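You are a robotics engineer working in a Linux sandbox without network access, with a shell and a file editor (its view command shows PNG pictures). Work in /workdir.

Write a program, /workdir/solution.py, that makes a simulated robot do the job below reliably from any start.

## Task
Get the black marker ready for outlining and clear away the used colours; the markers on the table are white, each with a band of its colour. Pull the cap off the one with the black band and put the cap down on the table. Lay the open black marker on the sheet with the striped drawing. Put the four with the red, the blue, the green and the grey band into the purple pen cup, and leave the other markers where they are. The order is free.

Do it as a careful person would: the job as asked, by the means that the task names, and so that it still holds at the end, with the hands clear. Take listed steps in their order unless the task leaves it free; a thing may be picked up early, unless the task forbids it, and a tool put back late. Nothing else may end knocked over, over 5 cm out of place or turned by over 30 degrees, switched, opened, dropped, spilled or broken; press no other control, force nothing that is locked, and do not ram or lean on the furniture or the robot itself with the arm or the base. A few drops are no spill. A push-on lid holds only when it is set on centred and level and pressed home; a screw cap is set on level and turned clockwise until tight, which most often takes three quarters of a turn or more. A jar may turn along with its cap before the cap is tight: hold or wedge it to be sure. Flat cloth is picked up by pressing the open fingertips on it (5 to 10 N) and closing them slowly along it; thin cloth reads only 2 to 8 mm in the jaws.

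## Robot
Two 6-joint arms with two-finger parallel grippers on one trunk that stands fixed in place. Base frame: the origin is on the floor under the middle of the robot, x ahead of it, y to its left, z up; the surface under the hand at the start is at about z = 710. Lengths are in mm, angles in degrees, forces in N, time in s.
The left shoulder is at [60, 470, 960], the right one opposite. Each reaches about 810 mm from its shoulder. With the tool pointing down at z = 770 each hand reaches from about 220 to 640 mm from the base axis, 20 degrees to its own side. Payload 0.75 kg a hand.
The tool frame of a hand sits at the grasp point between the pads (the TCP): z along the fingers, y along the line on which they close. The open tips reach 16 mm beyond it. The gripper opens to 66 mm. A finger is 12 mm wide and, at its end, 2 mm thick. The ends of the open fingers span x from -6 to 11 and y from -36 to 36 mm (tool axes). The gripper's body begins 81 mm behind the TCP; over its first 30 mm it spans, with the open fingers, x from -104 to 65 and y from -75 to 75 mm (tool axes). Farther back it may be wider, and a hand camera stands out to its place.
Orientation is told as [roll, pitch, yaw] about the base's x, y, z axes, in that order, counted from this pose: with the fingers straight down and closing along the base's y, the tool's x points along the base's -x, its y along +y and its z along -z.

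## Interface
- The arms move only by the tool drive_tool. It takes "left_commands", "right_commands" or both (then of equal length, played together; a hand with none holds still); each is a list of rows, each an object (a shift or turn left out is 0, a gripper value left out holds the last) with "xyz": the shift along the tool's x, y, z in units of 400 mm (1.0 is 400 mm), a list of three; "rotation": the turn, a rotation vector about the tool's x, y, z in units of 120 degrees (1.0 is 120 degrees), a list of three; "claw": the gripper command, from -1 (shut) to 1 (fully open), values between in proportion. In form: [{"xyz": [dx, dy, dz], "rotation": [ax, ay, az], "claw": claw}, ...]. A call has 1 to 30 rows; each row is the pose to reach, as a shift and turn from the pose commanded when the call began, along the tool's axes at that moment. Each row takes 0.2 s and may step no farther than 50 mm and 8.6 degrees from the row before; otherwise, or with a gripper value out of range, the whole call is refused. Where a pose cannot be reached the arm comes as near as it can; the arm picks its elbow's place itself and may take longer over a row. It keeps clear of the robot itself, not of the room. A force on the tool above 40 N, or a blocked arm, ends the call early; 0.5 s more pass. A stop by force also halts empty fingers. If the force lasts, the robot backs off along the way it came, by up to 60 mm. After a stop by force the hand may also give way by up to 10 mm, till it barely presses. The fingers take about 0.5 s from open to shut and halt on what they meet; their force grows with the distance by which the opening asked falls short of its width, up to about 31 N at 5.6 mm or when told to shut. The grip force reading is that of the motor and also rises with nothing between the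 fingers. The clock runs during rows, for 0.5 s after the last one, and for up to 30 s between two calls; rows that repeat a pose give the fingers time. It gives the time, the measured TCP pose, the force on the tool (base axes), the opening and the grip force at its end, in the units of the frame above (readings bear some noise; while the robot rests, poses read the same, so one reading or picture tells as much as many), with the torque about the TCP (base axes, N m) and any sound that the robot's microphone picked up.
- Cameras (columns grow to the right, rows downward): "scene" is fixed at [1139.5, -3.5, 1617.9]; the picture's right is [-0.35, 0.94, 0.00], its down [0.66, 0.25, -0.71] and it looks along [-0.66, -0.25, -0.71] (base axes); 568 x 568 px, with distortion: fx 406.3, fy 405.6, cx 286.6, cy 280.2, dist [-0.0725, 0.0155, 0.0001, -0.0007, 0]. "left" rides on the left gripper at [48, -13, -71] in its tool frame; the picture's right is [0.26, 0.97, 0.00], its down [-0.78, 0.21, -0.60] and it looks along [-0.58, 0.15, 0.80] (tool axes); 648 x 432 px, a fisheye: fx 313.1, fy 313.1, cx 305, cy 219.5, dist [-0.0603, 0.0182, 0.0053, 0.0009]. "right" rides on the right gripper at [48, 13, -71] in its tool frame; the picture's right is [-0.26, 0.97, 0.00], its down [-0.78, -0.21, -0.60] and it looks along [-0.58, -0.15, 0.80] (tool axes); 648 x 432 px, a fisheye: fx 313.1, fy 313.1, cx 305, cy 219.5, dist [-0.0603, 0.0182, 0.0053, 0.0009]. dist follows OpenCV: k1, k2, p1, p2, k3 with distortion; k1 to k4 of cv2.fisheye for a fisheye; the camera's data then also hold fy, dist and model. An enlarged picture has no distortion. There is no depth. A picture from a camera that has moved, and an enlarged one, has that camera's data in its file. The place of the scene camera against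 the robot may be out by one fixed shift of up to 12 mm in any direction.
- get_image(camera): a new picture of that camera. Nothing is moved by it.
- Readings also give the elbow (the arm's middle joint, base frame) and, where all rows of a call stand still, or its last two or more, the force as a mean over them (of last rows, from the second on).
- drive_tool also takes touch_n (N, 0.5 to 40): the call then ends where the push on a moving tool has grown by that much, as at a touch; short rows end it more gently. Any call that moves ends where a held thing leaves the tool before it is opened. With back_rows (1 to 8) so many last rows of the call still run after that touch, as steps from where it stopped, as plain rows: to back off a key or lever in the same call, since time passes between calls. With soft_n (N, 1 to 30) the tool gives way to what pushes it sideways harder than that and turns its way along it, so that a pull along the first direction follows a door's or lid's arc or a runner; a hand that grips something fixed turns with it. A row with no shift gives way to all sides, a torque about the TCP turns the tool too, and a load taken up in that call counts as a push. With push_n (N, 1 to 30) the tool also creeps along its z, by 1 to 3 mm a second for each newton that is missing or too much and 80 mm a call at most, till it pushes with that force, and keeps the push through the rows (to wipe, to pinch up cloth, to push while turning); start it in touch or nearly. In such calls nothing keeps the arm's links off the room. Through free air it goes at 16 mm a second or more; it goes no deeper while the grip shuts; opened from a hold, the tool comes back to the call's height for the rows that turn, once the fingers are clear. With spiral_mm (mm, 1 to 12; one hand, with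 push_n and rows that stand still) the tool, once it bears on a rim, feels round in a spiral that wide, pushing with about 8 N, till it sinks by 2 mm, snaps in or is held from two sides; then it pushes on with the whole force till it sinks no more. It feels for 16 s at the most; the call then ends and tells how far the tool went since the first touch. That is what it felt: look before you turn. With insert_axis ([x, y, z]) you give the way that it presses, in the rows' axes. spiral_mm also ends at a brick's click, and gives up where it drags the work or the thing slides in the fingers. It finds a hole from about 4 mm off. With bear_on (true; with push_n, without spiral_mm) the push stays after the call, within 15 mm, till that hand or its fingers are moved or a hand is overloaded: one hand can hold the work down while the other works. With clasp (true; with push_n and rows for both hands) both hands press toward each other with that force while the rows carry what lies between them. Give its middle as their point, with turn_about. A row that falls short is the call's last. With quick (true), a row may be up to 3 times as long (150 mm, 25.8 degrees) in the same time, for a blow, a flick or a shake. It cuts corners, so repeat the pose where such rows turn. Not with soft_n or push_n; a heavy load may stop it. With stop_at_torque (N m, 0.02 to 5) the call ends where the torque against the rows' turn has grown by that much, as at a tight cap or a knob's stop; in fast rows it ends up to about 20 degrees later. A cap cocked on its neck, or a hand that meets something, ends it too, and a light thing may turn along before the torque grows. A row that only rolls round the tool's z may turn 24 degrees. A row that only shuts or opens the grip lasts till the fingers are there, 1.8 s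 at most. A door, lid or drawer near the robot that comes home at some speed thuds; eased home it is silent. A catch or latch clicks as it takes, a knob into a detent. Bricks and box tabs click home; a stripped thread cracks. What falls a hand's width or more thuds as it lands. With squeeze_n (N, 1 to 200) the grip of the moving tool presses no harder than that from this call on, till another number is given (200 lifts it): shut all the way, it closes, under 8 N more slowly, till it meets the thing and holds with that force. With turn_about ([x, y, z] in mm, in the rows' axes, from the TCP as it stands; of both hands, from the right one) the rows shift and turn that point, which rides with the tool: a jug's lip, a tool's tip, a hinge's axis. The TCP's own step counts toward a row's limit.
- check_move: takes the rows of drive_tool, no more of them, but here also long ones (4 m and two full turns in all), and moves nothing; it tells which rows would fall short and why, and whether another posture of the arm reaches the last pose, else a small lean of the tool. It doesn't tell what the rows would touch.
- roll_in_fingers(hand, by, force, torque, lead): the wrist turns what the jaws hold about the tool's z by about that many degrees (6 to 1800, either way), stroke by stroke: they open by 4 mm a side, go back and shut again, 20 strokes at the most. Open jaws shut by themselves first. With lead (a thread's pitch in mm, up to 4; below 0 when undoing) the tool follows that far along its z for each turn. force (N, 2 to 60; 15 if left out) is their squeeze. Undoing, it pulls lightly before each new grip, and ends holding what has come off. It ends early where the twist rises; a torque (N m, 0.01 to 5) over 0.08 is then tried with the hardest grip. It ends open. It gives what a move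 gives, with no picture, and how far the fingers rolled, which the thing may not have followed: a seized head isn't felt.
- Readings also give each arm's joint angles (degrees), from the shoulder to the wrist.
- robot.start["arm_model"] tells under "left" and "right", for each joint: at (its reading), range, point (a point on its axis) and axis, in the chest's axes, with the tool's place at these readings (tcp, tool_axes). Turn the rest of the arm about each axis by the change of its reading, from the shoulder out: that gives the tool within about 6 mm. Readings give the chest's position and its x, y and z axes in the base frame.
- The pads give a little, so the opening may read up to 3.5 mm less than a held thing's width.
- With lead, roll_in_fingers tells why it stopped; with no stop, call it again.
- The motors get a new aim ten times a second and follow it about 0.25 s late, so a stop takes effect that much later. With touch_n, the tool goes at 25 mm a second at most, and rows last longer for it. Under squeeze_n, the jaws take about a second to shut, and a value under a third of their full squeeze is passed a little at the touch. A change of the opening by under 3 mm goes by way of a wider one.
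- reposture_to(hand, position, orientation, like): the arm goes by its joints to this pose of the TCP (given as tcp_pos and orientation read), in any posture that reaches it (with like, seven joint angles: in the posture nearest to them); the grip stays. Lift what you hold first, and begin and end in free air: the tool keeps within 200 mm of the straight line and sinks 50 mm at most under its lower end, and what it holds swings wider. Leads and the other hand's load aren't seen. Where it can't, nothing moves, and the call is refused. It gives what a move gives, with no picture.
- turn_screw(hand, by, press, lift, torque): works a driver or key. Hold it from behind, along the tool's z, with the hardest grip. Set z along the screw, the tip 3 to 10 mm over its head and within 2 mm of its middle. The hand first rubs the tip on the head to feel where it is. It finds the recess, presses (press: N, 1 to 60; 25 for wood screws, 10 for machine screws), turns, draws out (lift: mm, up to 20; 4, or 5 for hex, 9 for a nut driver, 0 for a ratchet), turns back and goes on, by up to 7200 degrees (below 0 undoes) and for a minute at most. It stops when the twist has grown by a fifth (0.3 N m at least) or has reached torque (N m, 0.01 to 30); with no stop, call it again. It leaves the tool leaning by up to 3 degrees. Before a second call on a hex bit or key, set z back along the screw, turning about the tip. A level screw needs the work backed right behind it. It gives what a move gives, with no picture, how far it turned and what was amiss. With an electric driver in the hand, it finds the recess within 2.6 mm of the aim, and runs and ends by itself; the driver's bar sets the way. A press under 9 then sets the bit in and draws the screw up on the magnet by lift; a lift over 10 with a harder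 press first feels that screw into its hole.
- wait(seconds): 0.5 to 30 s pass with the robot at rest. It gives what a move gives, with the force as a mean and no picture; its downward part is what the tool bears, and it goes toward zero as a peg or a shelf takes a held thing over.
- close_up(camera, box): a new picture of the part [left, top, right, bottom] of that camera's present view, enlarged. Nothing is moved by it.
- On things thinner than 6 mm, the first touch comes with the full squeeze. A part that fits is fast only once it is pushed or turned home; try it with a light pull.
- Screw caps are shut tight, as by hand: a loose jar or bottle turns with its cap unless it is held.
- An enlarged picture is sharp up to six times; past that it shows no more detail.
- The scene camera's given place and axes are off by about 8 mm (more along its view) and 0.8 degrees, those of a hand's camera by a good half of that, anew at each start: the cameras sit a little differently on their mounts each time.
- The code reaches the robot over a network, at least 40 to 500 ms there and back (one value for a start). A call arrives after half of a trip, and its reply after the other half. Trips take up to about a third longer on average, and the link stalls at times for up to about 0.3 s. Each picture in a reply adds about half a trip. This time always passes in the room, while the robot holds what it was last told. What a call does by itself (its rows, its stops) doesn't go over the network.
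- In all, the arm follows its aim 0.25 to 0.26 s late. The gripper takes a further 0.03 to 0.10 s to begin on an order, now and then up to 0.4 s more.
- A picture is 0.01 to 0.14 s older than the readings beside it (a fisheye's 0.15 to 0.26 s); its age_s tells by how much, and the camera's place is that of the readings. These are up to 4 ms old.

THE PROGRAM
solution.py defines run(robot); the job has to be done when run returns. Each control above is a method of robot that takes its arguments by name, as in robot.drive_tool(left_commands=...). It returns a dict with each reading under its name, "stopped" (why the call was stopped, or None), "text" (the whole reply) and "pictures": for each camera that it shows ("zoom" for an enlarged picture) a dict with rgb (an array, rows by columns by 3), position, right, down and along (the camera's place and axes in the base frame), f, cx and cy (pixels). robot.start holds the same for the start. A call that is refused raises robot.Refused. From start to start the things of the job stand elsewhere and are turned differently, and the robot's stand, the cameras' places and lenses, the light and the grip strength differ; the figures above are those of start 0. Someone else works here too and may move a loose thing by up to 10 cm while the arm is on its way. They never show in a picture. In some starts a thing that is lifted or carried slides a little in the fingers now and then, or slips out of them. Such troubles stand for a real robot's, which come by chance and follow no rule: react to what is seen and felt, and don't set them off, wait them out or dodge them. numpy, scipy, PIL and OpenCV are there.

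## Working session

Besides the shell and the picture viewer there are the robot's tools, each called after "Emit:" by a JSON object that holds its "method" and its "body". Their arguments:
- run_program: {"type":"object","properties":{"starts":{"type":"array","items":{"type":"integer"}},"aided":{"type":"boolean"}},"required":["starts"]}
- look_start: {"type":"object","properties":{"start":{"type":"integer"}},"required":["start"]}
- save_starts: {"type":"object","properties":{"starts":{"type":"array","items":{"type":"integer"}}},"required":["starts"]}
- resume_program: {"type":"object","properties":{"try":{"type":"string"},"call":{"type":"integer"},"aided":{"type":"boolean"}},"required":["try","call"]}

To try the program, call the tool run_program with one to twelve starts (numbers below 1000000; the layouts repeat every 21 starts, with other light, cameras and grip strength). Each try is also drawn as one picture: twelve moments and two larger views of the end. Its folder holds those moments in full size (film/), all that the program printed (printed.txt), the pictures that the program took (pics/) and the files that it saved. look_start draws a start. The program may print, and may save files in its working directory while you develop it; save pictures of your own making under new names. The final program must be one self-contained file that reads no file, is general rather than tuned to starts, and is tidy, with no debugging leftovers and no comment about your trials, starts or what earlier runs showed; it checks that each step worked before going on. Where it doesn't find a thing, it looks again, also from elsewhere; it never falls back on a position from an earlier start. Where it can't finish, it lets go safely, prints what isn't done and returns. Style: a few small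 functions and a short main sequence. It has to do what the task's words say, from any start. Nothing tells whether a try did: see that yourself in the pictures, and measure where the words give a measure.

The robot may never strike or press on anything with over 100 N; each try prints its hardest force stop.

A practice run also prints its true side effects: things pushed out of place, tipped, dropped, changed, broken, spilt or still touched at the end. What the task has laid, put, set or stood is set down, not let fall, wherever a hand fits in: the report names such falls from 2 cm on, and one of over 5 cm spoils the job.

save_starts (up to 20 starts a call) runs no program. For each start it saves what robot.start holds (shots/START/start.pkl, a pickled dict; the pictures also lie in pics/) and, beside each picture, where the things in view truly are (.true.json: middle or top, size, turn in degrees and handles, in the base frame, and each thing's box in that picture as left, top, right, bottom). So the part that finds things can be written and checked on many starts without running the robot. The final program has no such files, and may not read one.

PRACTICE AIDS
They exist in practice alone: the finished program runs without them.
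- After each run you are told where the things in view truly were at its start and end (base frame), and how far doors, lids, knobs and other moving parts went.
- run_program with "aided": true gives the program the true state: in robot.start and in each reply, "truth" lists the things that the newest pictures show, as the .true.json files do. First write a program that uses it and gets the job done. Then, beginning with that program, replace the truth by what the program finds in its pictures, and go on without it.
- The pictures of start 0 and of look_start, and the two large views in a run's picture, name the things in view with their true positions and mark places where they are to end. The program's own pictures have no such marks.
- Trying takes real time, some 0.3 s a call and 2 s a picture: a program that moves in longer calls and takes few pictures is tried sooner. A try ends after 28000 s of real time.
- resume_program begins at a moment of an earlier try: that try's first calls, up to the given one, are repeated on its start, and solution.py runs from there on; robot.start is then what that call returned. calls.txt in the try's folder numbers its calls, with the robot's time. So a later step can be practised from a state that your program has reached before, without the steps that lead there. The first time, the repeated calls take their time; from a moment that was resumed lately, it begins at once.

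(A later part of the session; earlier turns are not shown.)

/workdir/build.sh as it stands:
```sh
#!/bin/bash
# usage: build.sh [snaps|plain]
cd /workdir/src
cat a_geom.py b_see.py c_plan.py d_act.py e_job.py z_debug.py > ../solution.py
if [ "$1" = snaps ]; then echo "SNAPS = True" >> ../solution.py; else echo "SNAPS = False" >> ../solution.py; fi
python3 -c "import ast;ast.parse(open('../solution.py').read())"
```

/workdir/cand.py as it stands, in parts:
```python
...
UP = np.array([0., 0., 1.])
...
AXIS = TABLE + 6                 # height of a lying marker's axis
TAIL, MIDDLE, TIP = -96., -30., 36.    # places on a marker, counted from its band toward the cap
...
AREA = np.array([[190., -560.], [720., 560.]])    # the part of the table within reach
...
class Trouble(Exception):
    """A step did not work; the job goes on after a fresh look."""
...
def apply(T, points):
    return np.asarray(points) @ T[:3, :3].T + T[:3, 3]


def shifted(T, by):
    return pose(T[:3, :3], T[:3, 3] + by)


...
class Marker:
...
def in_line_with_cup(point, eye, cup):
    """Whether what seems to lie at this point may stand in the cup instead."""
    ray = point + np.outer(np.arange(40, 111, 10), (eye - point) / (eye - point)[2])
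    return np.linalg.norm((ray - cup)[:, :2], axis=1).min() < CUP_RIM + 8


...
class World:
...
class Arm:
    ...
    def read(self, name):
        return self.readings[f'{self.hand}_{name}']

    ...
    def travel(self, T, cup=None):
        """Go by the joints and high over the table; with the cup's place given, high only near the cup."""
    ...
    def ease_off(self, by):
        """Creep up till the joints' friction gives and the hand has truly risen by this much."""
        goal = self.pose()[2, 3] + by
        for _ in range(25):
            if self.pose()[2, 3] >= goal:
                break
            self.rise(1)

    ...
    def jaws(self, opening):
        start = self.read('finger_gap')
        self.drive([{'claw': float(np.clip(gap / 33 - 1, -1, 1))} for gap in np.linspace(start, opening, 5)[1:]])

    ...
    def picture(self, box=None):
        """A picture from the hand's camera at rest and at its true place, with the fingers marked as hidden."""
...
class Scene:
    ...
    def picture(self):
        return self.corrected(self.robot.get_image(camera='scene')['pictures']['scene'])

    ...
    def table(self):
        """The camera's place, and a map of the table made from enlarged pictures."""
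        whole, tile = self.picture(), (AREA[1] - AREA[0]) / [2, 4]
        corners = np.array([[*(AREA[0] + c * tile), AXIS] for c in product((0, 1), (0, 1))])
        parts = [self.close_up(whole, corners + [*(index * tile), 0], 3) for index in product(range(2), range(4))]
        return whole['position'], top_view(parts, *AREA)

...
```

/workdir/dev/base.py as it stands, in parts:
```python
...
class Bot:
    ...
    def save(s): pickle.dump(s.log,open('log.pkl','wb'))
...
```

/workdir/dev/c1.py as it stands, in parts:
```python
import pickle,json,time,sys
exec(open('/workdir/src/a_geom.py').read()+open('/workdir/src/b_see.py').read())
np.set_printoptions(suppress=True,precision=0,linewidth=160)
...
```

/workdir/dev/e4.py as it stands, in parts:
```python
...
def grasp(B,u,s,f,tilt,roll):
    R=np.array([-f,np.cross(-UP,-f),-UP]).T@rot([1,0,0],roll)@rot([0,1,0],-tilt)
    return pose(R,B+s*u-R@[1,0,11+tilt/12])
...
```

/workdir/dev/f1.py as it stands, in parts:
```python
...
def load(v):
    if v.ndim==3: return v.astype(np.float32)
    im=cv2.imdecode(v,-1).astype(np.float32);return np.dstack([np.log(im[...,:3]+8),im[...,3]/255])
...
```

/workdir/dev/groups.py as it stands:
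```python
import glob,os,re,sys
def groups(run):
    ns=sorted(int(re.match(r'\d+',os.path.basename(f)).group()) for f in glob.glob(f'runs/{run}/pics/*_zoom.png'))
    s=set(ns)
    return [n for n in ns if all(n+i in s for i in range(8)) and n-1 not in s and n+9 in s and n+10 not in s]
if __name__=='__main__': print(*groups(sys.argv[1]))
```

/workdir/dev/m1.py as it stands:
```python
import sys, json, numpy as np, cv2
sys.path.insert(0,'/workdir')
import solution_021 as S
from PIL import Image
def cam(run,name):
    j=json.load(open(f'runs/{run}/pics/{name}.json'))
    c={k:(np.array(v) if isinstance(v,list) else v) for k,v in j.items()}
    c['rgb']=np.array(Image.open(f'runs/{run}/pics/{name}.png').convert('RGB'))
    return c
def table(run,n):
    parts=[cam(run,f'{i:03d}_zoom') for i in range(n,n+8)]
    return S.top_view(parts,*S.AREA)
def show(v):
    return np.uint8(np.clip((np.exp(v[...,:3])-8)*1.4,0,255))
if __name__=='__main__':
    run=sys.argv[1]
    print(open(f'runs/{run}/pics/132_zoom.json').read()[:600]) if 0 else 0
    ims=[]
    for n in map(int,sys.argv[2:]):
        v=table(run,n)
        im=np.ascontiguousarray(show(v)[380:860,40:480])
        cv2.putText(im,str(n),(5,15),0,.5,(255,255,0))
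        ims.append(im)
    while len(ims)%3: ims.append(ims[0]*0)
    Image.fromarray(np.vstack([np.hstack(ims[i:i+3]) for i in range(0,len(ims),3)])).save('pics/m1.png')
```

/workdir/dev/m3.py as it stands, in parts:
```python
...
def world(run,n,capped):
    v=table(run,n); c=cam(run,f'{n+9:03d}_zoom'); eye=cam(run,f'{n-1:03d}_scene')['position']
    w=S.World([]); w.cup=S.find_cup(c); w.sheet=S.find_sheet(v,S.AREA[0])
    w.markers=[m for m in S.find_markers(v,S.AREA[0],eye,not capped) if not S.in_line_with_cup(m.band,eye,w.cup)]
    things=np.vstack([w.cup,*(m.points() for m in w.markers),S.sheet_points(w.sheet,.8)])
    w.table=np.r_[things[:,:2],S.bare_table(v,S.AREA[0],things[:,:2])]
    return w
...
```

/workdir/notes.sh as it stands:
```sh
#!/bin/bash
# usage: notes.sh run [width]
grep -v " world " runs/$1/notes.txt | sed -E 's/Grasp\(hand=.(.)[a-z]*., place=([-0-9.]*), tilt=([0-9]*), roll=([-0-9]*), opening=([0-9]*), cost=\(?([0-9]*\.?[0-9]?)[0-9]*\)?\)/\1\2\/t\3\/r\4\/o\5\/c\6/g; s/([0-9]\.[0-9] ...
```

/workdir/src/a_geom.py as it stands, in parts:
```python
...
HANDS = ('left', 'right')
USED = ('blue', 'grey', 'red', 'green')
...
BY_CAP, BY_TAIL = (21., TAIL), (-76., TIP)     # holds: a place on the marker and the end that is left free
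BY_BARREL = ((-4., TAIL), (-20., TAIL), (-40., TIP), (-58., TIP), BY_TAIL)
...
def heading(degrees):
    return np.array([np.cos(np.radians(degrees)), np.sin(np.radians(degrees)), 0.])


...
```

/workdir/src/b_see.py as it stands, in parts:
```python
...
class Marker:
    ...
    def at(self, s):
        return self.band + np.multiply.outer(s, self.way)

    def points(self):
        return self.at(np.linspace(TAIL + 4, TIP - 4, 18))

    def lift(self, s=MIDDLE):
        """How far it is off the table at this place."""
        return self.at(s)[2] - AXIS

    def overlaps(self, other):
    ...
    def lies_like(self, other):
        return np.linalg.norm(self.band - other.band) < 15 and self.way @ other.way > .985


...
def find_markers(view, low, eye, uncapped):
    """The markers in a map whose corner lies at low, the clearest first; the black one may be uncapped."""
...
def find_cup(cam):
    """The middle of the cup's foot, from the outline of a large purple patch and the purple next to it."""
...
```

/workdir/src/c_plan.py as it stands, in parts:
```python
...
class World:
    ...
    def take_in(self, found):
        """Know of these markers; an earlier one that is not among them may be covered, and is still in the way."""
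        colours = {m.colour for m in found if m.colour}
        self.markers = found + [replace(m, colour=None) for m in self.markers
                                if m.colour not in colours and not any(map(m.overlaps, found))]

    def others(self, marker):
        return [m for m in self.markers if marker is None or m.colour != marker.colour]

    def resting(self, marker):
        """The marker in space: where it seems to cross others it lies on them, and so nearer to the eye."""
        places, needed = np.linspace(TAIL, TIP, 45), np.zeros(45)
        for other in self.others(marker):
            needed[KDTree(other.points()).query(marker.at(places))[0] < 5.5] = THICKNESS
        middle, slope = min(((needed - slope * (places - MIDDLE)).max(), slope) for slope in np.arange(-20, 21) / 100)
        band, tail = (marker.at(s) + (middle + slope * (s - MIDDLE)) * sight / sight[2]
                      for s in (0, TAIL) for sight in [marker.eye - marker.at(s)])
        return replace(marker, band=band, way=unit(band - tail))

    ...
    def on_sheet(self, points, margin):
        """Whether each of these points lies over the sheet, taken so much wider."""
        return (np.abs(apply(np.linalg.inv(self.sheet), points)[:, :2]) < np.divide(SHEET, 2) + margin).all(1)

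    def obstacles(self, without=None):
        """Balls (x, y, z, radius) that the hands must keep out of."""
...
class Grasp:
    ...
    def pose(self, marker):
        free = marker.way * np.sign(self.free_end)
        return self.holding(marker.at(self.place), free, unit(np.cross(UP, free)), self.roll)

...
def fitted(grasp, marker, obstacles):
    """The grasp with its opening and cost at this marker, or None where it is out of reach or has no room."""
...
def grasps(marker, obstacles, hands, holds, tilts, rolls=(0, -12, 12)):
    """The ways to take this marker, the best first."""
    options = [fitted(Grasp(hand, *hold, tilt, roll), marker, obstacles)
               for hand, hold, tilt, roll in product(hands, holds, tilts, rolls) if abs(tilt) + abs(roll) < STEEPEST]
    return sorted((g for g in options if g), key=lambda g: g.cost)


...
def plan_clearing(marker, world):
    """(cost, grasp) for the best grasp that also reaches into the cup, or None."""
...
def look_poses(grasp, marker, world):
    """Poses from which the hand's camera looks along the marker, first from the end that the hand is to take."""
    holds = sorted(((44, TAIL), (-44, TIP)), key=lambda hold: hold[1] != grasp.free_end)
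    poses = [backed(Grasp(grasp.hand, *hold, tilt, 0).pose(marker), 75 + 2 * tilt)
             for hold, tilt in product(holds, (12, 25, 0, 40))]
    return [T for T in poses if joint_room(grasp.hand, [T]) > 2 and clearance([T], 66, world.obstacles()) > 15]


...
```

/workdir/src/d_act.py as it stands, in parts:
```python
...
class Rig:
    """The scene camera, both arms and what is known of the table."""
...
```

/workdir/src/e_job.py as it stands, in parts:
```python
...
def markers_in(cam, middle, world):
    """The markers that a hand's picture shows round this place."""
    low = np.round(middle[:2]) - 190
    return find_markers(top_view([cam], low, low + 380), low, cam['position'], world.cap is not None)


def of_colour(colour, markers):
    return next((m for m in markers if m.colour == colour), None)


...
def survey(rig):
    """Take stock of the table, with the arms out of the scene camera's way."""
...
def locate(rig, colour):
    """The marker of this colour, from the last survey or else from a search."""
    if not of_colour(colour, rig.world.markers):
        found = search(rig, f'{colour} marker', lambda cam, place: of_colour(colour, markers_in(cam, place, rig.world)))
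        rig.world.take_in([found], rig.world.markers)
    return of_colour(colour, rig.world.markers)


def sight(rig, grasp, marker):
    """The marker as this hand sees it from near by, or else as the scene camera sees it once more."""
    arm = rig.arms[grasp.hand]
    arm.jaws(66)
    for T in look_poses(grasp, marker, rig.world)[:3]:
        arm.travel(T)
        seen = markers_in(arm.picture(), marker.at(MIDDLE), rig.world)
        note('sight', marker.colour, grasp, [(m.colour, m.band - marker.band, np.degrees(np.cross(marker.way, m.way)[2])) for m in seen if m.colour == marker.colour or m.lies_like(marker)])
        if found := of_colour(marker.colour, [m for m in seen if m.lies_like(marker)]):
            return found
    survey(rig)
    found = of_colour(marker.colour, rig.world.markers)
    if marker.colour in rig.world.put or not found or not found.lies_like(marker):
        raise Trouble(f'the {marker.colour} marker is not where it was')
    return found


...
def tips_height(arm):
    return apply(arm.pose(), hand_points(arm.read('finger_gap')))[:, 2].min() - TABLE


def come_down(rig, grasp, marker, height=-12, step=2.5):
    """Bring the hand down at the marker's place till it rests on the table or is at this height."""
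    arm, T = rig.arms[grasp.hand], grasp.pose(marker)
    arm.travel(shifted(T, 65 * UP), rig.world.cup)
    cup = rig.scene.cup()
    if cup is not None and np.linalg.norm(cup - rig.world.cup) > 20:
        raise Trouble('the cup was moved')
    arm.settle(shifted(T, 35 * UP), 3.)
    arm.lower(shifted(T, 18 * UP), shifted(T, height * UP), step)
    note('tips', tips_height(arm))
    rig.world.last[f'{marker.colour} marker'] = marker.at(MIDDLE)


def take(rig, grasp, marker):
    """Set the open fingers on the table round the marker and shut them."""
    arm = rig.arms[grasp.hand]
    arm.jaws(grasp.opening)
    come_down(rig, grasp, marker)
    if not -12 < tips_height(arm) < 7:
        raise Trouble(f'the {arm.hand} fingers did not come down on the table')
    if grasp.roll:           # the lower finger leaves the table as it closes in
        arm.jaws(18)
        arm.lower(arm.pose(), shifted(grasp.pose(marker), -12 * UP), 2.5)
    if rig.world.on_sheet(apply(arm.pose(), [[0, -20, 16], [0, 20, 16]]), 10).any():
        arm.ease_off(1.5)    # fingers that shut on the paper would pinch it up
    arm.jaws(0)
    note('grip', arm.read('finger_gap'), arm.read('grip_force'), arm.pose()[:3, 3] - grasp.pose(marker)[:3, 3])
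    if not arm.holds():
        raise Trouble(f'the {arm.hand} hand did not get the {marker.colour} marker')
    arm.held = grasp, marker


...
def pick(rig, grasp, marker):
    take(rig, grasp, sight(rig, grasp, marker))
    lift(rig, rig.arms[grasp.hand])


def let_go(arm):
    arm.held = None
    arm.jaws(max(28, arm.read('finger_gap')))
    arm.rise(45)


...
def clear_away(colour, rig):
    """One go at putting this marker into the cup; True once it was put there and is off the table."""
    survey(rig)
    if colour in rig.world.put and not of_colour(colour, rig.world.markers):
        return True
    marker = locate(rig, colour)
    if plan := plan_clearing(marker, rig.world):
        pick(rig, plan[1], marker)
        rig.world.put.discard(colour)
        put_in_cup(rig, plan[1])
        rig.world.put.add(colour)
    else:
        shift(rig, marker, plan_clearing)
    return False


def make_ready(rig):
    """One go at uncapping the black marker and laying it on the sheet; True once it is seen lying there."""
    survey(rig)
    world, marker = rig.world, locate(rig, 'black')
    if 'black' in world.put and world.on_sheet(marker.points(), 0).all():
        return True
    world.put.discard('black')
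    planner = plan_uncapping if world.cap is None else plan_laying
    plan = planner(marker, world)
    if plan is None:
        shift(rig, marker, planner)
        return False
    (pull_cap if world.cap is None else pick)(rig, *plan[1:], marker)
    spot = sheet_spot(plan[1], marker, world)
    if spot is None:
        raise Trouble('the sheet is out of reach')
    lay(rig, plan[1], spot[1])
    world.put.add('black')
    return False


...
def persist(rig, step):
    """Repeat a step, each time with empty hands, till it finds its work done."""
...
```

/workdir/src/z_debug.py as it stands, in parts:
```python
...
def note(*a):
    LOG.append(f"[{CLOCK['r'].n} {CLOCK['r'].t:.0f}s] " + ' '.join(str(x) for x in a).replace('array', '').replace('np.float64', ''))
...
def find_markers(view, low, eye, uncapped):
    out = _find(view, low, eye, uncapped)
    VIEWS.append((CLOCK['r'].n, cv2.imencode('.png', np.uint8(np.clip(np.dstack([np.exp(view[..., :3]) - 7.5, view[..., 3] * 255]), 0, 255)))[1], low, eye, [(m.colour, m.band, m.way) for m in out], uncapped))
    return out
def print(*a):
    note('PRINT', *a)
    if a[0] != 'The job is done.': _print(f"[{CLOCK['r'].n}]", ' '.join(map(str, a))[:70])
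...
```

```bash
cd /workdir; python3 - <<'E'
def rep(a,b):
    global s
    assert s.count(a)==1,(s.count(a),a)
    s=s.replace(a,b)
p='src/e_job.py'; s=open(p).read()
rep('''        rig.world.take_in([found], rig.world.markers)
    return of_colour(colour, rig.world.markers)
''','''        rig.world.take_in([found])
    return rig.world.resting(of_colour(colour, rig.world.markers))
''')
rep('''    arm = rig.arms[grasp.hand]
    arm.jaws(66)
    for T in look_poses(grasp, marker, rig.world)[:3]:
        arm.travel(T)
        seen = markers_in(arm.picture(), marker.at(MIDDLE), rig.world)
''','''    def among(markers):
        return of_colour(marker.colour, filter(marker.lies_like, map(rig.world.resting, markers)))
    arm = rig.arms[grasp.hand]
    arm.jaws(66)
    for T in look_poses(grasp, marker, rig.world)[:3]:
        arm.travel(T)
        seen = markers_in(arm.picture(), marker.at(MIDDLE), rig.world)
''')
rep('''        if found := of_colour(marker.colour, [m for m in seen if m.lies_like(marker)]):
            return found
    survey(rig)
    found = of_colour(marker.colour, rig.world.markers)
    if marker.colour in rig.world.put or not found or not found.lies_like(marker):
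''','''        if found := among(seen):
            return found
    survey(rig)
    found = among(rig.world.markers)
    if marker.colour in rig.world.put or not found:
''')
rep('''    rig.world.last[f'{marker.colour} marker'] = marker.at(MIDDLE)

''','''    rig.world.last[f'{marker.colour} marker'], rig.world.markers = marker.at(MIDDLE), rig.world.others(marker)

''')
rep('''    """Set the open fingers on the table round the marker and shut them."""
    arm = rig.arms[grasp.hand]
    arm.jaws(grasp.opening)
    come_down(rig, grasp, marker)
    if not -12 < tips_height(arm) < 7:
        raise Trouble(f'the {arm.hand} fingers did not come down on the table')
''','''    """Set the open fingers round the marker, on the table or on what it lies on, and shut them."""
    arm, height = rig.arms[grasp.hand], marker.height(grasp.place)
    depth = min(height - 12, -3)
    arm.jaws(grasp.opening)
    come_down(rig, grasp, marker, depth)
    if not -12 < tips_height(arm) - height < 7:
        raise Trouble(f'the {arm.hand} fingers did not come down round the {marker.colour} marker')
''')
rep("shifted(grasp.pose(marker), -12 * UP), 2.5)","shifted(grasp.pose(marker), depth * UP), 2.5)")
rep('''    if rig.world.on_sheet(apply(arm.pose(), [[0, -20, 16], [0, 20, 16]]), 10).any():
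        arm.ease_off(1.5)    # fingers that shut on the paper would pinch it up
''','''    if height > 6 or rig.world.on_sheet(apply(arm.pose(), [[0, -20, 16], [0, 20, 16]]), 10).any():
        arm.ease_off(1.5)    # fingers that shut on paper or on other markers would take those along
''')
rep("    if plan := plan_clearing(marker, rig.world):","    if marker.lies_flat() and (plan := plan_clearing(marker, rig.world)):")
rep("    plan = planner(marker, world)\n","    plan = planner(marker, world) if marker.lies_flat() else None\n")
open(p,'w').write(s)
p='src/b_see.py'; s=open(p).read()
rep('''    def lift(self, s=MIDDLE):
        """How far it is off the table at this place."""
        return self.at(s)[2] - AXIS
''','''    def height(self, s):
        """How far it is off the table at this place."""
        return self.at(s)[2] - AXIS

    def lies_flat(self):
        return self.height(MIDDLE) < 1
''')
open(p,'w').write(s)
p='src/c_plan.py'; s=open(p).read()
rep('''        band, tail = (marker.at(s) + (middle + slope * (s - MIDDLE)) * sight / sight[2]
                      for s in (0, TAIL) for sight in [marker.eye - marker.at(s)])
''','''        ends = np.array([0, TAIL])
        rays = marker.eye - marker.at(ends)
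        band, tail = marker.at(ends) + rays * ((middle + slope * (ends - MIDDLE)) / rays[:, 2])[:, None]
''')
open(p,'w').write(s)
E
python3 clean.py cand.py
cat > dev/n1.py <<'E'
import sys; sys.path.insert(0,'/workdir')
from m1 import cam, table
from groups import groups
import cand as C, numpy as np, os, pickle
part=int(sys.argv[1]); out={}
runs=[r for r in sorted(os.listdir('runs')) if r[:3] in('021','022','023')][part::2]
for run in runs:
    G=groups(run); seq=[]
    for k,n in enumerate(G):
        if 0<k<len(G)-1 and n-G[k-1]==11: continue
        eye=cam(run,f'{n-1:03d}_scene')['position']
        ms=C.find_markers(table(run,n),C.AREA[0],eye,k==len(G)-1)
        seq.append((n,C.find_cup(cam(run,f'{n+9:03d}_zoom')),[(m.colour,m.band,m.way,m.eye) for m in ms]))
    out[run]=seq; pickle.dump(out,open(f'dev/seq{part}.pkl','wb'))
E
export OMP_NUM_THREADS=1 OPENBLAS_NUM_THREADS=1; python3 dev/n1.py 0 & python3 dev/n1.py 1; wait
```

```text
unused ['_', '__init__', 'run']
undefined ['trouble']
long [] 1189
Still running in the background as job /tmp/bash_jobs.1000/59adf8fec851 (pid 8294).
```

```bash
cd /workdir; cat > src/z_pile.py <<'E'


def pile_run(robot):
    rig = Rig(robot); world = rig.world
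    rng = np.random.default_rng(int(abs(robot.start['left_tcp_pos'][0] * 1000 + robot.start['right_tcp_pos'][1] * 10)))
    persist(rig, calibrate)
    def put_on_pile(colour, rig):
        survey(rig); marker = locate(rig, colour)
        stay = sorted((m for m in world.markers if m.colour is None), key=lambda m: np.linalg.norm(m.at(MIDDLE)[:2] - world.sheet[:2, 3] - [70, 225]))[:3]
        centre = np.mean([m.at(MIDDLE) for m in stay], 0)
        picks = grasps(marker, world.obstacles(marker), HANDS, (*BY_BARREL, BY_CAP)[:5 + (colour != 'black')], (0, 12, 22, 32), (0, -11, 11))[:20]
        rest = replace(world, markers=[m for m in world.markers if m.colour]).obstacles(marker)
        for _ in range(300):
            way = heading(rng.uniform(0, 360)); mid = centre + [*rng.normal(0, 18, 2), 12]
            spot = replace(marker, band=mid - MIDDLE * way, way=way)
            if (KDTree(spot.points()).query(rest[:, :3])[0] - rest[:, 3]).min() < 8: continue
            if g := next((p for p in picks if fitted(p, spot, rest)), None):
                pick(rig, g, marker); come_down(rig, g, spot, 8, 6); let_go(rig.arms[g.hand])
                print('piled', colour, (mid - centre)[:2].round(), round(np.degrees(np.arctan2(way[1], way[0]))))
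                return True
        return True
    for colour in (*USED, 'black'):
        persist(rig, partial(put_on_pile, colour))
        ok = persist(rig, make_ready if colour == 'black' else partial(clear_away, colour))
        if not ok: print('FAILED', colour)
    persist(rig, withdraw)
_run = pile_run
_locate = locate
def locate(rig, colour):
    m = _locate(rig, colour); note('locate', colour, m.band, m.way * 100, len(rig.world.markers)); return m
E
sed -i 's/\[(m.colour, m.band, m.way) for m in out\]/[(m.colour, m.band, m.way) for m in out]/' src/z_debug.py; echo ok
```

```text
ok
```

```bash
cd /workdir; cat > dev/n2.py <<'E'
import sys,pickle; sys.path.insert(0,'/workdir')
import cand as C, numpy as np
np.set_printoptions(suppress=True,precision=0)
D={}
for p in (0,1): D.update(pickle.load(open(f'dev/seq{p}.pkl','rb')))
total=0
for run,seq in sorted(D.items()):
    w=C.World([]); cup=None; handled=None; said=set()
    for k,(n,c,ms) in enumerate(seq):
        cup=c if c is not None else cup
        found=[C.Marker(*m) for m in ms]
        if cup is not None: found=[m for m in found if not C.in_line_with_cup(m.band,m.eye,cup)]
        if handled: w.markers=w.others(handled)
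        w.take_in(found); total+=1
        nones=[m for m in w.markers if m.colour is None]
        if len(nones)!=3 and len(nones) not in said:
            said.add(len(nones)); print(run,n,'anonymous',len(nones),[m.band[:2] for m in nones])
        for m in w.markers:
            if m.colour and not (r:=w.resting(m)).lies_flat(): print(run,n,'RAISED',m.colour,r.at(C.MIDDLE),r.way*100,'apparent',m.at(C.MIDDLE))
        handled=next((m for col in (*C.USED,'black') for m in w.markers if m.colour==col),None)
print(len(D),total)
E
python3 dev/n2.py
```

```text
021_start117 200 RAISED blue [488. -99. 723.] [-96.  27.  12.] apparent [479. -89. 716.]
021_start117 237 RAISED blue [488. -99. 723.] [-96.  27.  12.] apparent [479. -89. 716.]
021_start117 274 RAISED blue [488. -99. 723.] [-96.  25.  12.] apparent [479. -90. 716.]
021_start117 308 RAISED blue [488. -99. 723.] [-96.  25.  12.] apparent [479. -90. 716.]
021_start117 338 RAISED blue [ 488. -101.  723.] [-96.  24.  14.] apparent [479. -91. 716.]
021_start117 371 RAISED blue [ 488. -100.  723.] [-96.  23.  14.] apparent [479. -91. 716.]
021_start117 404 RAISED blue [ 488. -101.  723.] [-96.  23.  14.] apparent [479. -91. 716.]
021_start117 436 RAISED blue [ 488. -101.  723.] [-96.  24.  14.] apparent [479. -92. 716.]
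021_start117 469 RAISED blue [ 489. -101.  723.] [-96.  23.  14.] apparent [480. -92. 716.]
021_start117 500 RAISED blue [ 489. -101.  723.] [-96.  23.  14.] apparent [480. -92. 716.]
021_start119 132 anonymous 2 [array([ 413., -126.]), array([ 454., -131.])]
022_start130 129 anonymous 2 [array([425., -30.]), array([469., -34.])]
022_start132 175 RAISED blue [ 425. -124.  728.] [-99. -10.   0.] apparent [ 415. -124.  716.]
022_start132 209 RAISED blue [ 425. -124.  728.] [-99. -10.   0.] apparent [ 415. -124.  716.]
023_start128 232 RAISED blue [496. -65. 728.] [-69.  72.   0.] apparent [491. -69. 716.]
023_start128 306 RAISED blue [495. -66. 728.] [-68.  73.   0.] apparent [490. -69. 716.]
023_start128 401 anonymous 4 [array([627., -41.]), array([ 476., -116.]), array([ 517., -122.]), array([ 501., -103.])]
023_start128 401 RAISED blue [495. -66. 728.] [-68.  73.   0.] apparent [490. -69. 716.]
023_start128 492 anonymous 5 [array([396., -35.]), array([627., -41.]), array([ 476., -116.]), array([ 517., -122.]), array([ 501., -103.])]
023_start128 492 RAISED blue [495. -66. 728.] [-68.  73.   0.] apparent [490. -69. 716.]
023_start128 583 anonymous 6 [array([373., 233.]), array([396., -35.]), array([627., -41.]), array([ 476., -116.]), array([ 517., -122.]), array([ 501., -103.])]
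023_start128 583 RAISED blue [495. -66. 728.] [-68.  73.   0.] apparent [490. -69. 716.]
023_start128 664 RAISED blue [495. -66. 728.] [-68.  73.   0.] apparent [490. -69. 716.]
023_start128 765 anonymous 7 [array([510., 113.]), array([373., 233.]), array([396., -35.]), array([627., -41.]), array([ 476., -116.]), array([ 517., -122.]), array([ 501., -103.])]
023_start128 765 RAISED blue [495. -66. 728.] [-68.  73.   0.] apparent [490. -69. 716.]
023_start128 776 RAISED blue [495. -66. 728.] [-68.  73.   0.] apparent [490. -69. 716.]
33 261
```

```bash
cd /workdir; pkill -f dev/n1.py; ./build.sh plain; cat src/z_pile.py >> solution.py; python3 -c "import ast;ast.parse(open('solution.py').read())"; echo built
```

```text
built
```

Emit:
{"method": "run_program", "body": {"starts": [128,117,111,130]}}

```text
start 128: the program ran to its end; ended at 1545 s after 1170 calls; force stops 0; side effects: marker blue on the floor; marker blue/cap on the floor; picture: runs/024_start128/film.png
truly, at the start (base frame, mm): black marker middle [567.0, -237.0, 716.0], turned -88.0 degrees; white table top [490.0, -355.0, 710.0], turned -90.0 degrees; striped drawing middle [402.0, -326.0, 711.0], its own corners [[290.0, -183.0, 710.0], [305.0, -479.0, 719.0], [513.0, -467.0, 726.0], [488.0, -181.0, 730.0]], 100% lying open; red marker middle [346.0, -61.0, 716.0], turned -177.0 degrees; pen cup middle [343.0, 47.0, 759.0], turned -77.0 degrees; grey marker middle [568.0, -34.0, 716.0], turned 79.0 degrees; cornflower blue marker middle [590.0, -130.0, 716.0], turned -26.0 degrees; emerald green marker middle [358.0, 184.0, 716.0], turned -44.0 degrees; red marker cap middle [398.0, -45.0, 716.0], turned -154.0 degrees; emerald green marker cap middle [356.0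, 238.0, 716.0], turned -22.0 degrees; mauve marker cap middle [463.0, -154.0, 716.0], turned 87.0 degrees; mauve marker middle [450.0, -101.0, 716.0], turned 86.0 degrees; peach marker cap middle [486.0, -142.0, 716.0], turned 103.0 degrees; peach marker middle [475.0, -89.0, 716.0], turned 101.0 degrees; rose pink marker cap middle [503.0, -161.0, 716.0], turned 101.0 degrees; rose pink marker middle [492.0, -107.0, 716.0], turned 103.0 degrees
truly, at the end (base frame, mm): black marker middle [444.0, -132.0, 716.0], turned 101.0 degrees; white table top [490.0, -355.0, 710.0], turned -90.0 degrees; striped drawing middle [402.0, -327.0, 711.0], its own corners [[290.0, -184.0, 710.0], [305.0, -479.0, 719.0], [512.0, -467.0, 726.0], [488.0, -182.0, 730.0]], 100% lying open; red marker middle [348.0, 61.0, 774.0], turned -162.0 degrees; pen cup middle [344.0, 48.0, 759.0], turned -77.0 degrees; grey marker middle [335.0, 60.0, 774.0], turned 150.0 degrees; emerald green marker middle [345.0, 51.0, 777.0], turned 28.0 degrees; red marker cap middle [356.0, 84.0, 822.0], turned -162.0 degrees; rose pink marker cap middle [382.0, 49.0, 827.0], turned 162.0 degrees; rose pink marker middle [364.0, 54.0, 776.0], turned 162.0 degrees
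truly, parts that move: table drawer slides from 0 (shut) to 300 (open) mm: 0 at the start, 0 to 0 on the way, 0 at the end
[163] piled blue [13. 16.] -69
[331] piled grey [ 3. -3.] -51
[392] the right fingers did not come down round the grey marker
[651] piled red [-9.  7.] 105
[701] the marker slipped out of the right hand
[935] piled green [35. 13.] 126
[988] the marker slipped out of the right hand
[1155] piled black [  1. -39.] -81
[1170] the black marker lies out of reach
[1170] FAILED black

start 117: the program ran to its end; ended at 2712 s after 1702 calls; force stops 0; side effects: none; picture: runs/024_start117/film.png
truly, at the start (base frame, mm): black marker middle [517.0, -187.0, 716.0], turned -88.0 degrees; white table top [440.0, -305.0, 710.0], turned -90.0 degrees; striped drawing middle [352.0, -277.0, 711.0], its own corners [[240.0, -134.0, 710.0], [255.0, -429.0, 719.0], [463.0, -417.0, 726.0], [438.0, -131.0, 730.0]], 100% lying open; red marker middle [296.0, -11.0, 716.0], turned -177.0 degrees; pen cup middle [448.0, 149.0, 759.0], turned -70.0 degrees; grey marker middle [518.0, 16.0, 716.0], turned 79.0 degrees; cornflower blue marker middle [540.0, -80.0, 716.0], turned -26.0 degrees; emerald green marker middle [308.0, 234.0, 716.0], turned -44.0 degrees; red marker cap middle [348.0, 5.0, 716.0], turned -154.0 degrees; peach marker middle [425.0, -39.0, 716.0], turned 101.0 degrees; mauve marker middle [400.0, -51.0, 716.0], turned 86.0 degrees; emerald green marker cap middle [306.0, 288.0, 716.0], turned -22.0 degrees; rose pink marker middle [442.0, -57.0, 716.0], turned 103.0 degrees; peach marker cap middle [436.0, -92.0, 716.0], turned 103.0 degrees; cornflower blue marker cap middle [488.0, -62.0, 716.0], turned -16.0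 degrees; mauve marker cap middle [413.0, -105.0, 716.0], turned 87.0 degrees
truly, at the end (base frame, mm): black marker middle [322.0, -271.0, 716.0], turned 175.0 degrees; white table top [440.0, -305.0, 710.0], turned -90.0 degrees; striped drawing middle [317.0, -271.0, 711.0], its own corners [[221.0, -116.0, 710.0], [203.0, -411.0, 719.0], [411.0, -423.0, 726.0], [419.0, -135.0, 731.0]], 100% lying open; red marker middle [452.0, 155.0, 773.0], turned 172.0 degrees; pen cup middle [449.0, 149.0, 759.0], turned -70.0 degrees; grey marker middle [459.0, 137.0, 771.0], turned 72.0 degrees; cornflower blue marker middle [467.0, 162.0, 779.0], turned 54.0 degrees; emerald green marker middle [448.0, 144.0, 773.0], turned 51.0 degrees; emerald green marker cap middle [471.0, 139.0, 823.0], turned 51.0 degrees; black marker cap middle [278.0, 56.0, 716.0], turned -80.0 degrees; red marker cap middle [476.0, 149.0, 822.0], turned 172.0 degrees; grey marker cap middle [486.0, 142.0, 818.0], turned 72.0 degrees
truly, parts that move: table drawer slides from 0 (shut) to 300 (open) mm: 0 at the start, 0 to 0 on the way, 0 at the end
[160] piled blue [ 6. 11.] 149
[392] piled grey [6. 1.] -112
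[421] the cup was moved
[455] the right fingers did not come down round the grey marker
[510] the grey marker is not where it was
[562] the right fingers did not come down round the grey marker
[840] piled red [-14. -32.] 143
[1078] piled green [ -0. -16.] -65
[1139] the right hand did not get the green marker
[1210] the right hand did not get the green marker
[1325] the marker slipped out of the left hand
[1486] piled black [ 3. 16.] -144

start 111: the program ran to its end; ended at 1982 s after 1411 calls; force stops 1, the hardest at 40 N; side effects: none; picture: runs/024_start111/film.png
truly, at the start (base frame, mm): black marker middle [517.0, -237.0, 716.0], turned -88.0 degrees; white table top [440.0, -355.0, 710.0], turned -90.0 degrees; striped drawing middle [352.0, -327.0, 711.0], its own corners [[240.0, -184.0, 710.0], [255.0, -479.0, 719.0], [463.0, -467.0, 726.0], [438.0, -181.0, 730.0]], 100% lying open; red marker middle [296.0, -61.0, 716.0], turned -177.0 degrees; pen cup middle [394.0, 103.0, 759.0], turned 179.0 degrees; grey marker middle [518.0, -34.0, 716.0], turned 79.0 degrees; cornflower blue marker middle [540.0, -130.0, 716.0], turned -26.0 degrees; emerald green marker middle [308.0, 184.0, 716.0], turned -44.0 degrees; mauve marker cap middle [413.0, -155.0, 716.0], turned 87.0 degrees; peach marker cap middle [436.0, -142.0, 716.0], turned 103.0 degrees; rose pink marker cap middle [453.0, -161.0, 716.0], turned 101.0 degrees; mauve marker middle [400.0, -101.0, 716.0], turned 86.0 degrees; rose pink marker middle [442.0, -107.0, 716.0], turned 103.0 degrees; peach marker middle [425.0, -89.0, 716.0], turned 101.0 degrees; cornflower blue marker cap middle [488.0, -112.0, 716.0], turned -16.0 degrees; black marker cap middle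 [522.0, -183.0, 716.0], turned -101.0 degrees
truly, at the end (base frame, mm): black marker middle [356.0, -320.0, 716.0], turned -120.0 degrees; white table top [440.0, -355.0, 710.0], turned -90.0 degrees; striped drawing middle [352.0, -327.0, 711.0], its own corners [[240.0, -184.0, 710.0], [255.0, -479.0, 719.0], [463.0, -467.0, 726.0], [438.0, -181.0, 730.0]], 100% lying open; red marker middle [413.0, 101.0, 775.0], turned -150.0 degrees; pen cup middle [403.0, 102.0, 759.0], turned 179.0 degrees; grey marker middle [407.0, 82.0, 772.0], turned -76.0 degrees; cornflower blue marker middle [423.0, 110.0, 776.0], turned -154.0 degrees; emerald green marker middle [397.0, 108.0, 780.0], turned -136.0 degrees; cornflower blue marker cap middle [439.0, 117.0, 828.0], turned -154.0 degrees; grey marker cap middle [432.0, 77.0, 821.0], turned -76.0 degrees; emerald green marker cap middle [379.0, 100.0, 729.0], turned -136.0 degrees; red marker cap middle [388.0, 114.0, 728.0], turned -150.0 degrees
truly, parts that move: table drawer slides from 0 (shut) to 300 (open) mm: 0 at the start, 0 to 0 on the way, 0 at the end
[158] piled blue [10. -6.] -127
[408] piled grey [-21.  12.] -176
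[473] the right arm stopped in row 4 (right hand): the held thing left the t
[524] the marker slipped out of the right hand
[607] the right arm stopped in row 1 (right hand): the force on the tool pas
[760] piled red [-0. -4.] -31
[1000] piled green [41. 18.] 142
[1217] piled black [ 33. -26.] -167

start 130: the program ran to its end; ended at 2962 s after 1544 calls; force stops 0; side effects: drawing on the floor; drawing was pushed out of place; picture: runs/024_start130/film.png
truly, at the start (base frame, mm): black marker middle [517.0, -137.0, 716.0], turned -88.0 degrees; white table top [440.0, -255.0, 710.0], turned -90.0 degrees; striped drawing middle [352.0, -226.0, 711.0], its own corners [[240.0, -83.0, 710.0], [255.0, -379.0, 719.0], [463.0, -367.0, 726.0], [438.0, -81.0, 730.0]], 100% lying open; red marker middle [296.0, 39.0, 716.0], turned -177.0 degrees; pen cup middle [392.0, 176.0, 759.0], turned -114.0 degrees; grey marker middle [518.0, 66.0, 716.0], turned 79.0 degrees; cornflower blue marker middle [540.0, -30.0, 716.0], turned -26.0 degrees; emerald green marker middle [308.0, 284.0, 716.0], turned -44.0 degrees; mauve marker cap middle [413.0, -54.0, 716.0], turned 87.0 degrees; red marker cap middle [348.0, 55.0, 716.0], turned -154.0 degrees; peach marker cap middle [436.0, -42.0, 716.0], turned 103.0 degrees; rose pink marker cap middle [453.0, -61.0, 716.0], turned 101.0 degrees; mauve marker middle [400.0, -1.0, 716.0], turned 86.0 degrees; rose pink marker middle [442.0, -7.0, 716.0], turned 103.0 degrees; peach marker middle [425.0, 11.0, 716.0], turned 101.0 degrees; emerald green marker cap middle [306.0, 338.0, 716.0], turned -22.0 degrees
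truly, at the end (base frame, mm): black marker middle [248.0, 181.0, 715.0], turned -59.0 degrees; white table top [440.0, -255.0, 710.0], turned -90.0 degrees; striped drawing middle [196.0, 242.0, 23.0], its own corners [[69.0, 368.0, 1.0], [139.0, 109.0, 107.0], [289.0, 152.0, 97.0], [261.0, 392.0, 15.0]], 92% lying open; red marker middle [402.0, 187.0, 771.0], turned 167.0 degrees; pen cup middle [392.0, 176.0, 759.0], turned -114.0 degrees; grey marker middle [435.0, 3.0, 716.0], turned -83.0 degrees; cornflower blue marker middle [400.0, 165.0, 771.0], turned 166.0 degrees; emerald green marker middle [395.0, 176.0, 772.0], turned -35.0 degrees; emerald green marker cap middle [421.0, 174.0, 820.0], turned -35.0 degrees; black marker cap middle [295.0, 209.0, 715.0], turned -59.0 degrees; red marker cap middle [430.0, 181.0, 818.0], turned 167.0 degrees; cornflower blue marker cap middle [429.0, 166.0, 817.0], turned 166.0 degrees
truly, parts that move: table drawer slides from 0 (shut) to 300 (open) mm: 0 at the start, 0 to 0 on the way, 0 at the end
[177] piled blue [14.  5.] 147
[435] piled grey [13.  2.] -80
[450] the grey marker lies out of reach
[450] FAILED grey
[503] piled red [-17. -36.] 135
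[671] piled green [-22. -21.] 102
[828] piled black [-15. -12.] 105
[1544] the sheet is nowhere to be seen
[1544] FAILED black
```

```bash
cd /workdir; cp solution_023.py solution.py; ./notes.sh 024_start128 170 | grep -v "lower\|inland\|calib\| cup \|unsettled" | head -22; echo; ./notes.sh 024_start130 170 | grep -v "lower\|inland\|calib\| cup \|unsettled\|search" | tail -24; ls -la --time-style=full-iso runs/024_*/notes.txt | cut -c30-
```

```text
[119 193s] locate blue [ 558.4 -114.4 716. ] [-95.1 30.9 0. ] 8
[126 222s] sight blue Grasp(hand='right', place=21.0, free_end=-96.0, tilt=22, roll=0, opening=36, cost=(3.00)) [('blue', ([ 1.8, -0.1, 0. ]), (0.49))]
[143 238s] tips 0.48
[144 239s] grip 11.7 32.8 [1.1 0.6 2.4]
[161 259s] tips 15.69
[163 263s] PRINT piled blue [13. 16.] -69
[179 275s] locate blue [ 491.5 -117.7 716. ] [ 34.2 -94. 0. ] 6
[186 298s] sight blue Grasp(hand='right', place=21.0, free_end=-96.0, tilt=32, roll=0, opening=26, cost=(4.08)) [('blue', ([ 4.4, 16.4, 0. ]), (0.49))]
[192 306s] sight blue Grasp(hand='right', place=21.0, free_end=-96.0, tilt=32, roll=0, opening=26, cost=(4.08)) [('blue', ([ 3., 20., 0.]), (0.49))]
[197 314s] sight blue Grasp(hand='right', place=21.0, free_end=-96.0, tilt=32, roll=0, opening=26, cost=(4.08)) [('blue', ([ 5.3, 13. , 0. ]), (-0.49))]
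[216 332s] tips -0.18
[217 334s] grip 11.6 33.0 [1.4 0.2 1.6]
[221 341s] SOUND heard thud
[222 343s] SOUND heard thud, thud
[281 380s] locate grey [566.1 -62.1 716. ] [ 1.7 -100. 0. ] 6
[291 414s] sight grey Grasp(hand='right', place=21.0, free_end=-96.0, tilt=22, roll=11, opening=36, cost=(3.01)) [('grey', ([3.8, 3.8, 0. ]), (-1.66e-14))]
[309 430s] tips -0.98
[317 439s] grip 11.6 33.4 [ 0.4 -0. 2.7]
[329 451s] tips 17.28
[331 454s] PRINT piled grey [ 3. -3.] -51
[346 466s] locate grey [ 470. -134. 716.] [ 62.9 -77.7 0. ] 5
[346 466s] shift Marker(colour='grey', band=([515., -25., 716.]), way=([-0.2, 1. , 0. ]), eye=([ 847.7, 257.9, 1718. ]))

[714 1171s] tips -1.09
[715 1173s] grip 11.6 33.0 [ 2. -0.1 -0.1]
[776 1228s] locate black [ 530.2 -101.1 716. ] [ 8.7 99.6 0. ] 4
[783 1277s] sight black Grasp(hand='right', place=-40.0, free_end=36.0, tilt=12, roll=11, opening=36, cost=2.16) [('black', ([0.5, 1.3, 0. ]), (-1.99))]
[803 1302s] tips 0.43
[810 1311s] grip 11.4 33.1 [1. 1.6 3.7]
[826 1329s] tips 14.62
[828 1332s] PRINT piled black [-15. -12.] 105
[843 1343s] locate black [419.6 10.7 716. ] [-20.8 97.8 0. ] 4
[843 1343s] shift Marker(colour='black', band=([540., 75., 716.]), way=([0.2, 1. , 0. ]), eye=([1038.1, 284.7, 1616.7]))
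[850 1385s] sight black Grasp(hand='right', place=-86.0, free_end=36.0, tilt=40, roll=0, opening=36, cost=(3.64)) [('black', ([2.1, 1.9, 0. ]), (0.99))]
[869 1411s] tips 2.29
[890 1433s] ease [-0.1 -0.1 -0.1 -0.1 -0.1 -0.3 -0.2 -0.2 -0.3 -0.2 -0.3 -0.4 -0.3 -0.4 -0.3 -0.3 -0.3 -0.1 0.1 1. 1.7] [15.0, 10.2, -11.5]
[891 1435s] grip 9.5 32.9 [-5.4 -2.9 6.3]
[910 1458s] tips 4.12
[928 1476s] locate black [544.4 72.6 716. ] [31.7 94.8 0. ] 4
[928 1476s] shift Marker(colour='black', band=([315., 200., 716.]), way=([0.2, 1. , 0. ]), eye=([1038.1, 284.7, 1616.7]))
[935 1526s] sight black Grasp(hand='right', place=-76.0, free_end=36.0, tilt=32, roll=0, opening=36, cost=(2.83)) [('black', ([0.9, 3.4, 0. ]), (-3.18e-15))]
[956 1551s] tips 1.47
[981 1578s] ease [-0.1 -0.1 -0.1 -0.1 -0.1 -0.1 0. 0. 0. -0.1 -0.1 -0.2 -0.2 -0.3 -0.1 -0.1 -0. -0. 0.1 0.1 0.2 0.1 0.1 0. 0.1] [22.5, 17.8, -10.8]
[982 1580s] grip 11.2 32.6 [-5.3 -6.8 3.5]
[1001 1603s] tips 2.40
[1544 2962s] PRINT the sheet is nowhere to be seen
[1544 2962s] PRINT FAILED black
8 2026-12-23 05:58:49.456501945 +0000 runs/024_start111/notes.txt
4 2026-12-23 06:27:00.912976154 +0000 runs/024_start117/notes.txt
0 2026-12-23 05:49:10.287075881 +0000 runs/024_start128/notes.txt
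5 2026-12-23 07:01:50.659608789 +0000 runs/024_start130/notes.txt
```

```bash
cd /workdir; G=$(python3 dev/groups.py 024_start128); H=$(python3 dev/groups.py 024_start130); echo $G; echo $H; cat > dev/n3.py <<'E'
from m1 import *
ims=[]
for a in sys.argv[1:]:
    run,n=a.split(':'); v=table(run,int(n)); y0={'128':330,'130':410,'117':370,'111':320}[run[-3:]]
    im=np.ascontiguousarray(np.uint8(np.clip((np.exp(v[...,:3])-8)*1.1,0,255))[y0:y0+300,110:430]); cv2.putText(im,run[-3:]+':'+n,(5,15),0,.5,(255,255,0)); ims.append(im)
while len(ims)%4: ims.append(ims[0]*0)
Image.fromarray(np.vstack([np.hstack(ims[i:i+4]) for i in range(0,len(ims),4)])).save('pics/m1.png')
E
python3 dev/n3.py $(echo $G | tr ' ' '\n' | sed -n '2p;3p' | sed 's/^/024_start128:/') $(echo $G | tr ' ' '\n' | tail -1 | sed 's/^/024_start128:/') $(echo $H | tr ' ' '\n' | tail -5 | sed 's/^/024_start130:/')
```

```text
133 197 292 303 370 403 433 539 623 634 694 745 816 903 914 979 1035 1125 1136 1199
133 212 316 402 413 477 488 545 577 646 657 714 793 804 871 956 1046
```

View /workdir/pics/m1.png

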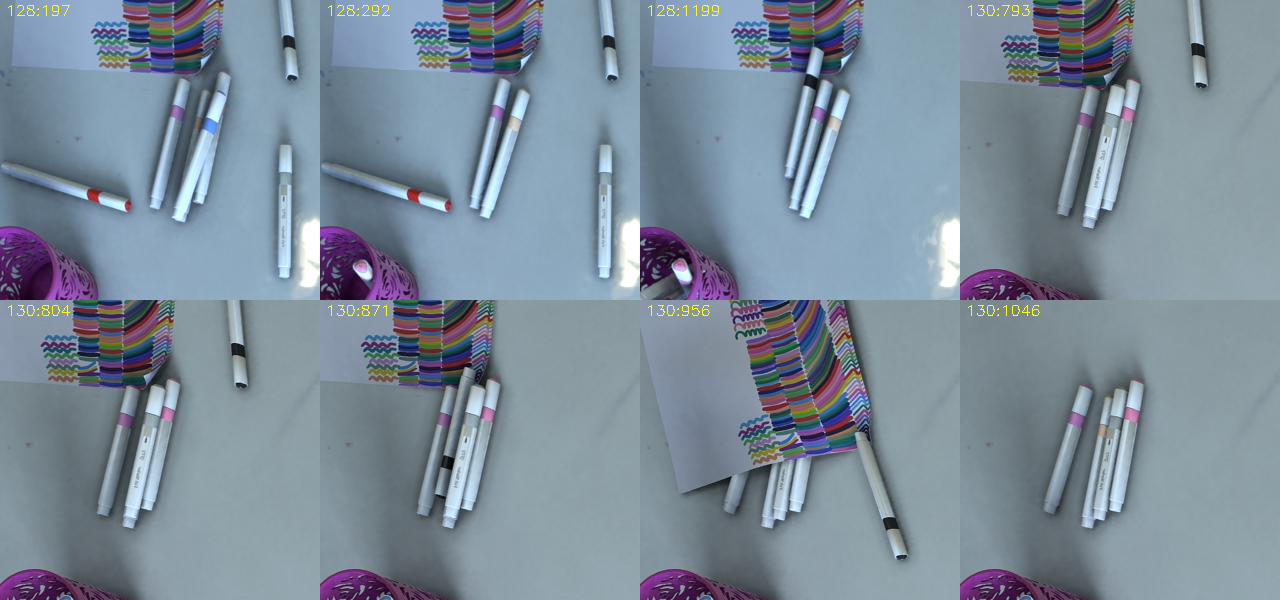

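```bash
cd /workdir; ls; wc -l src/*; diff <(python3 -c "print(open('solution.py').read(),end='')") solution_023.py && echo same
```

```text
build.sh
cand.py
clean.py
dev
mont.py
notes.sh
pics
runs
shots
solution.py
solution_020.py
solution_021.py
solution_023.py
src
src_bak_020
src_bak_021
src_bak_023
src_bak_1600
src_bak_2100
start0
  116 src/a_geom.py
  267 src/b_see.py
  271 src/c_plan.py
  274 src/d_act.py
  284 src/e_job.py
   50 src/y_collect.py
   43 src/z_debug.py
   25 src/z_faults.py
   30 src/z_pile.py
   21 src/z_repick.py
 1381 total
same
```

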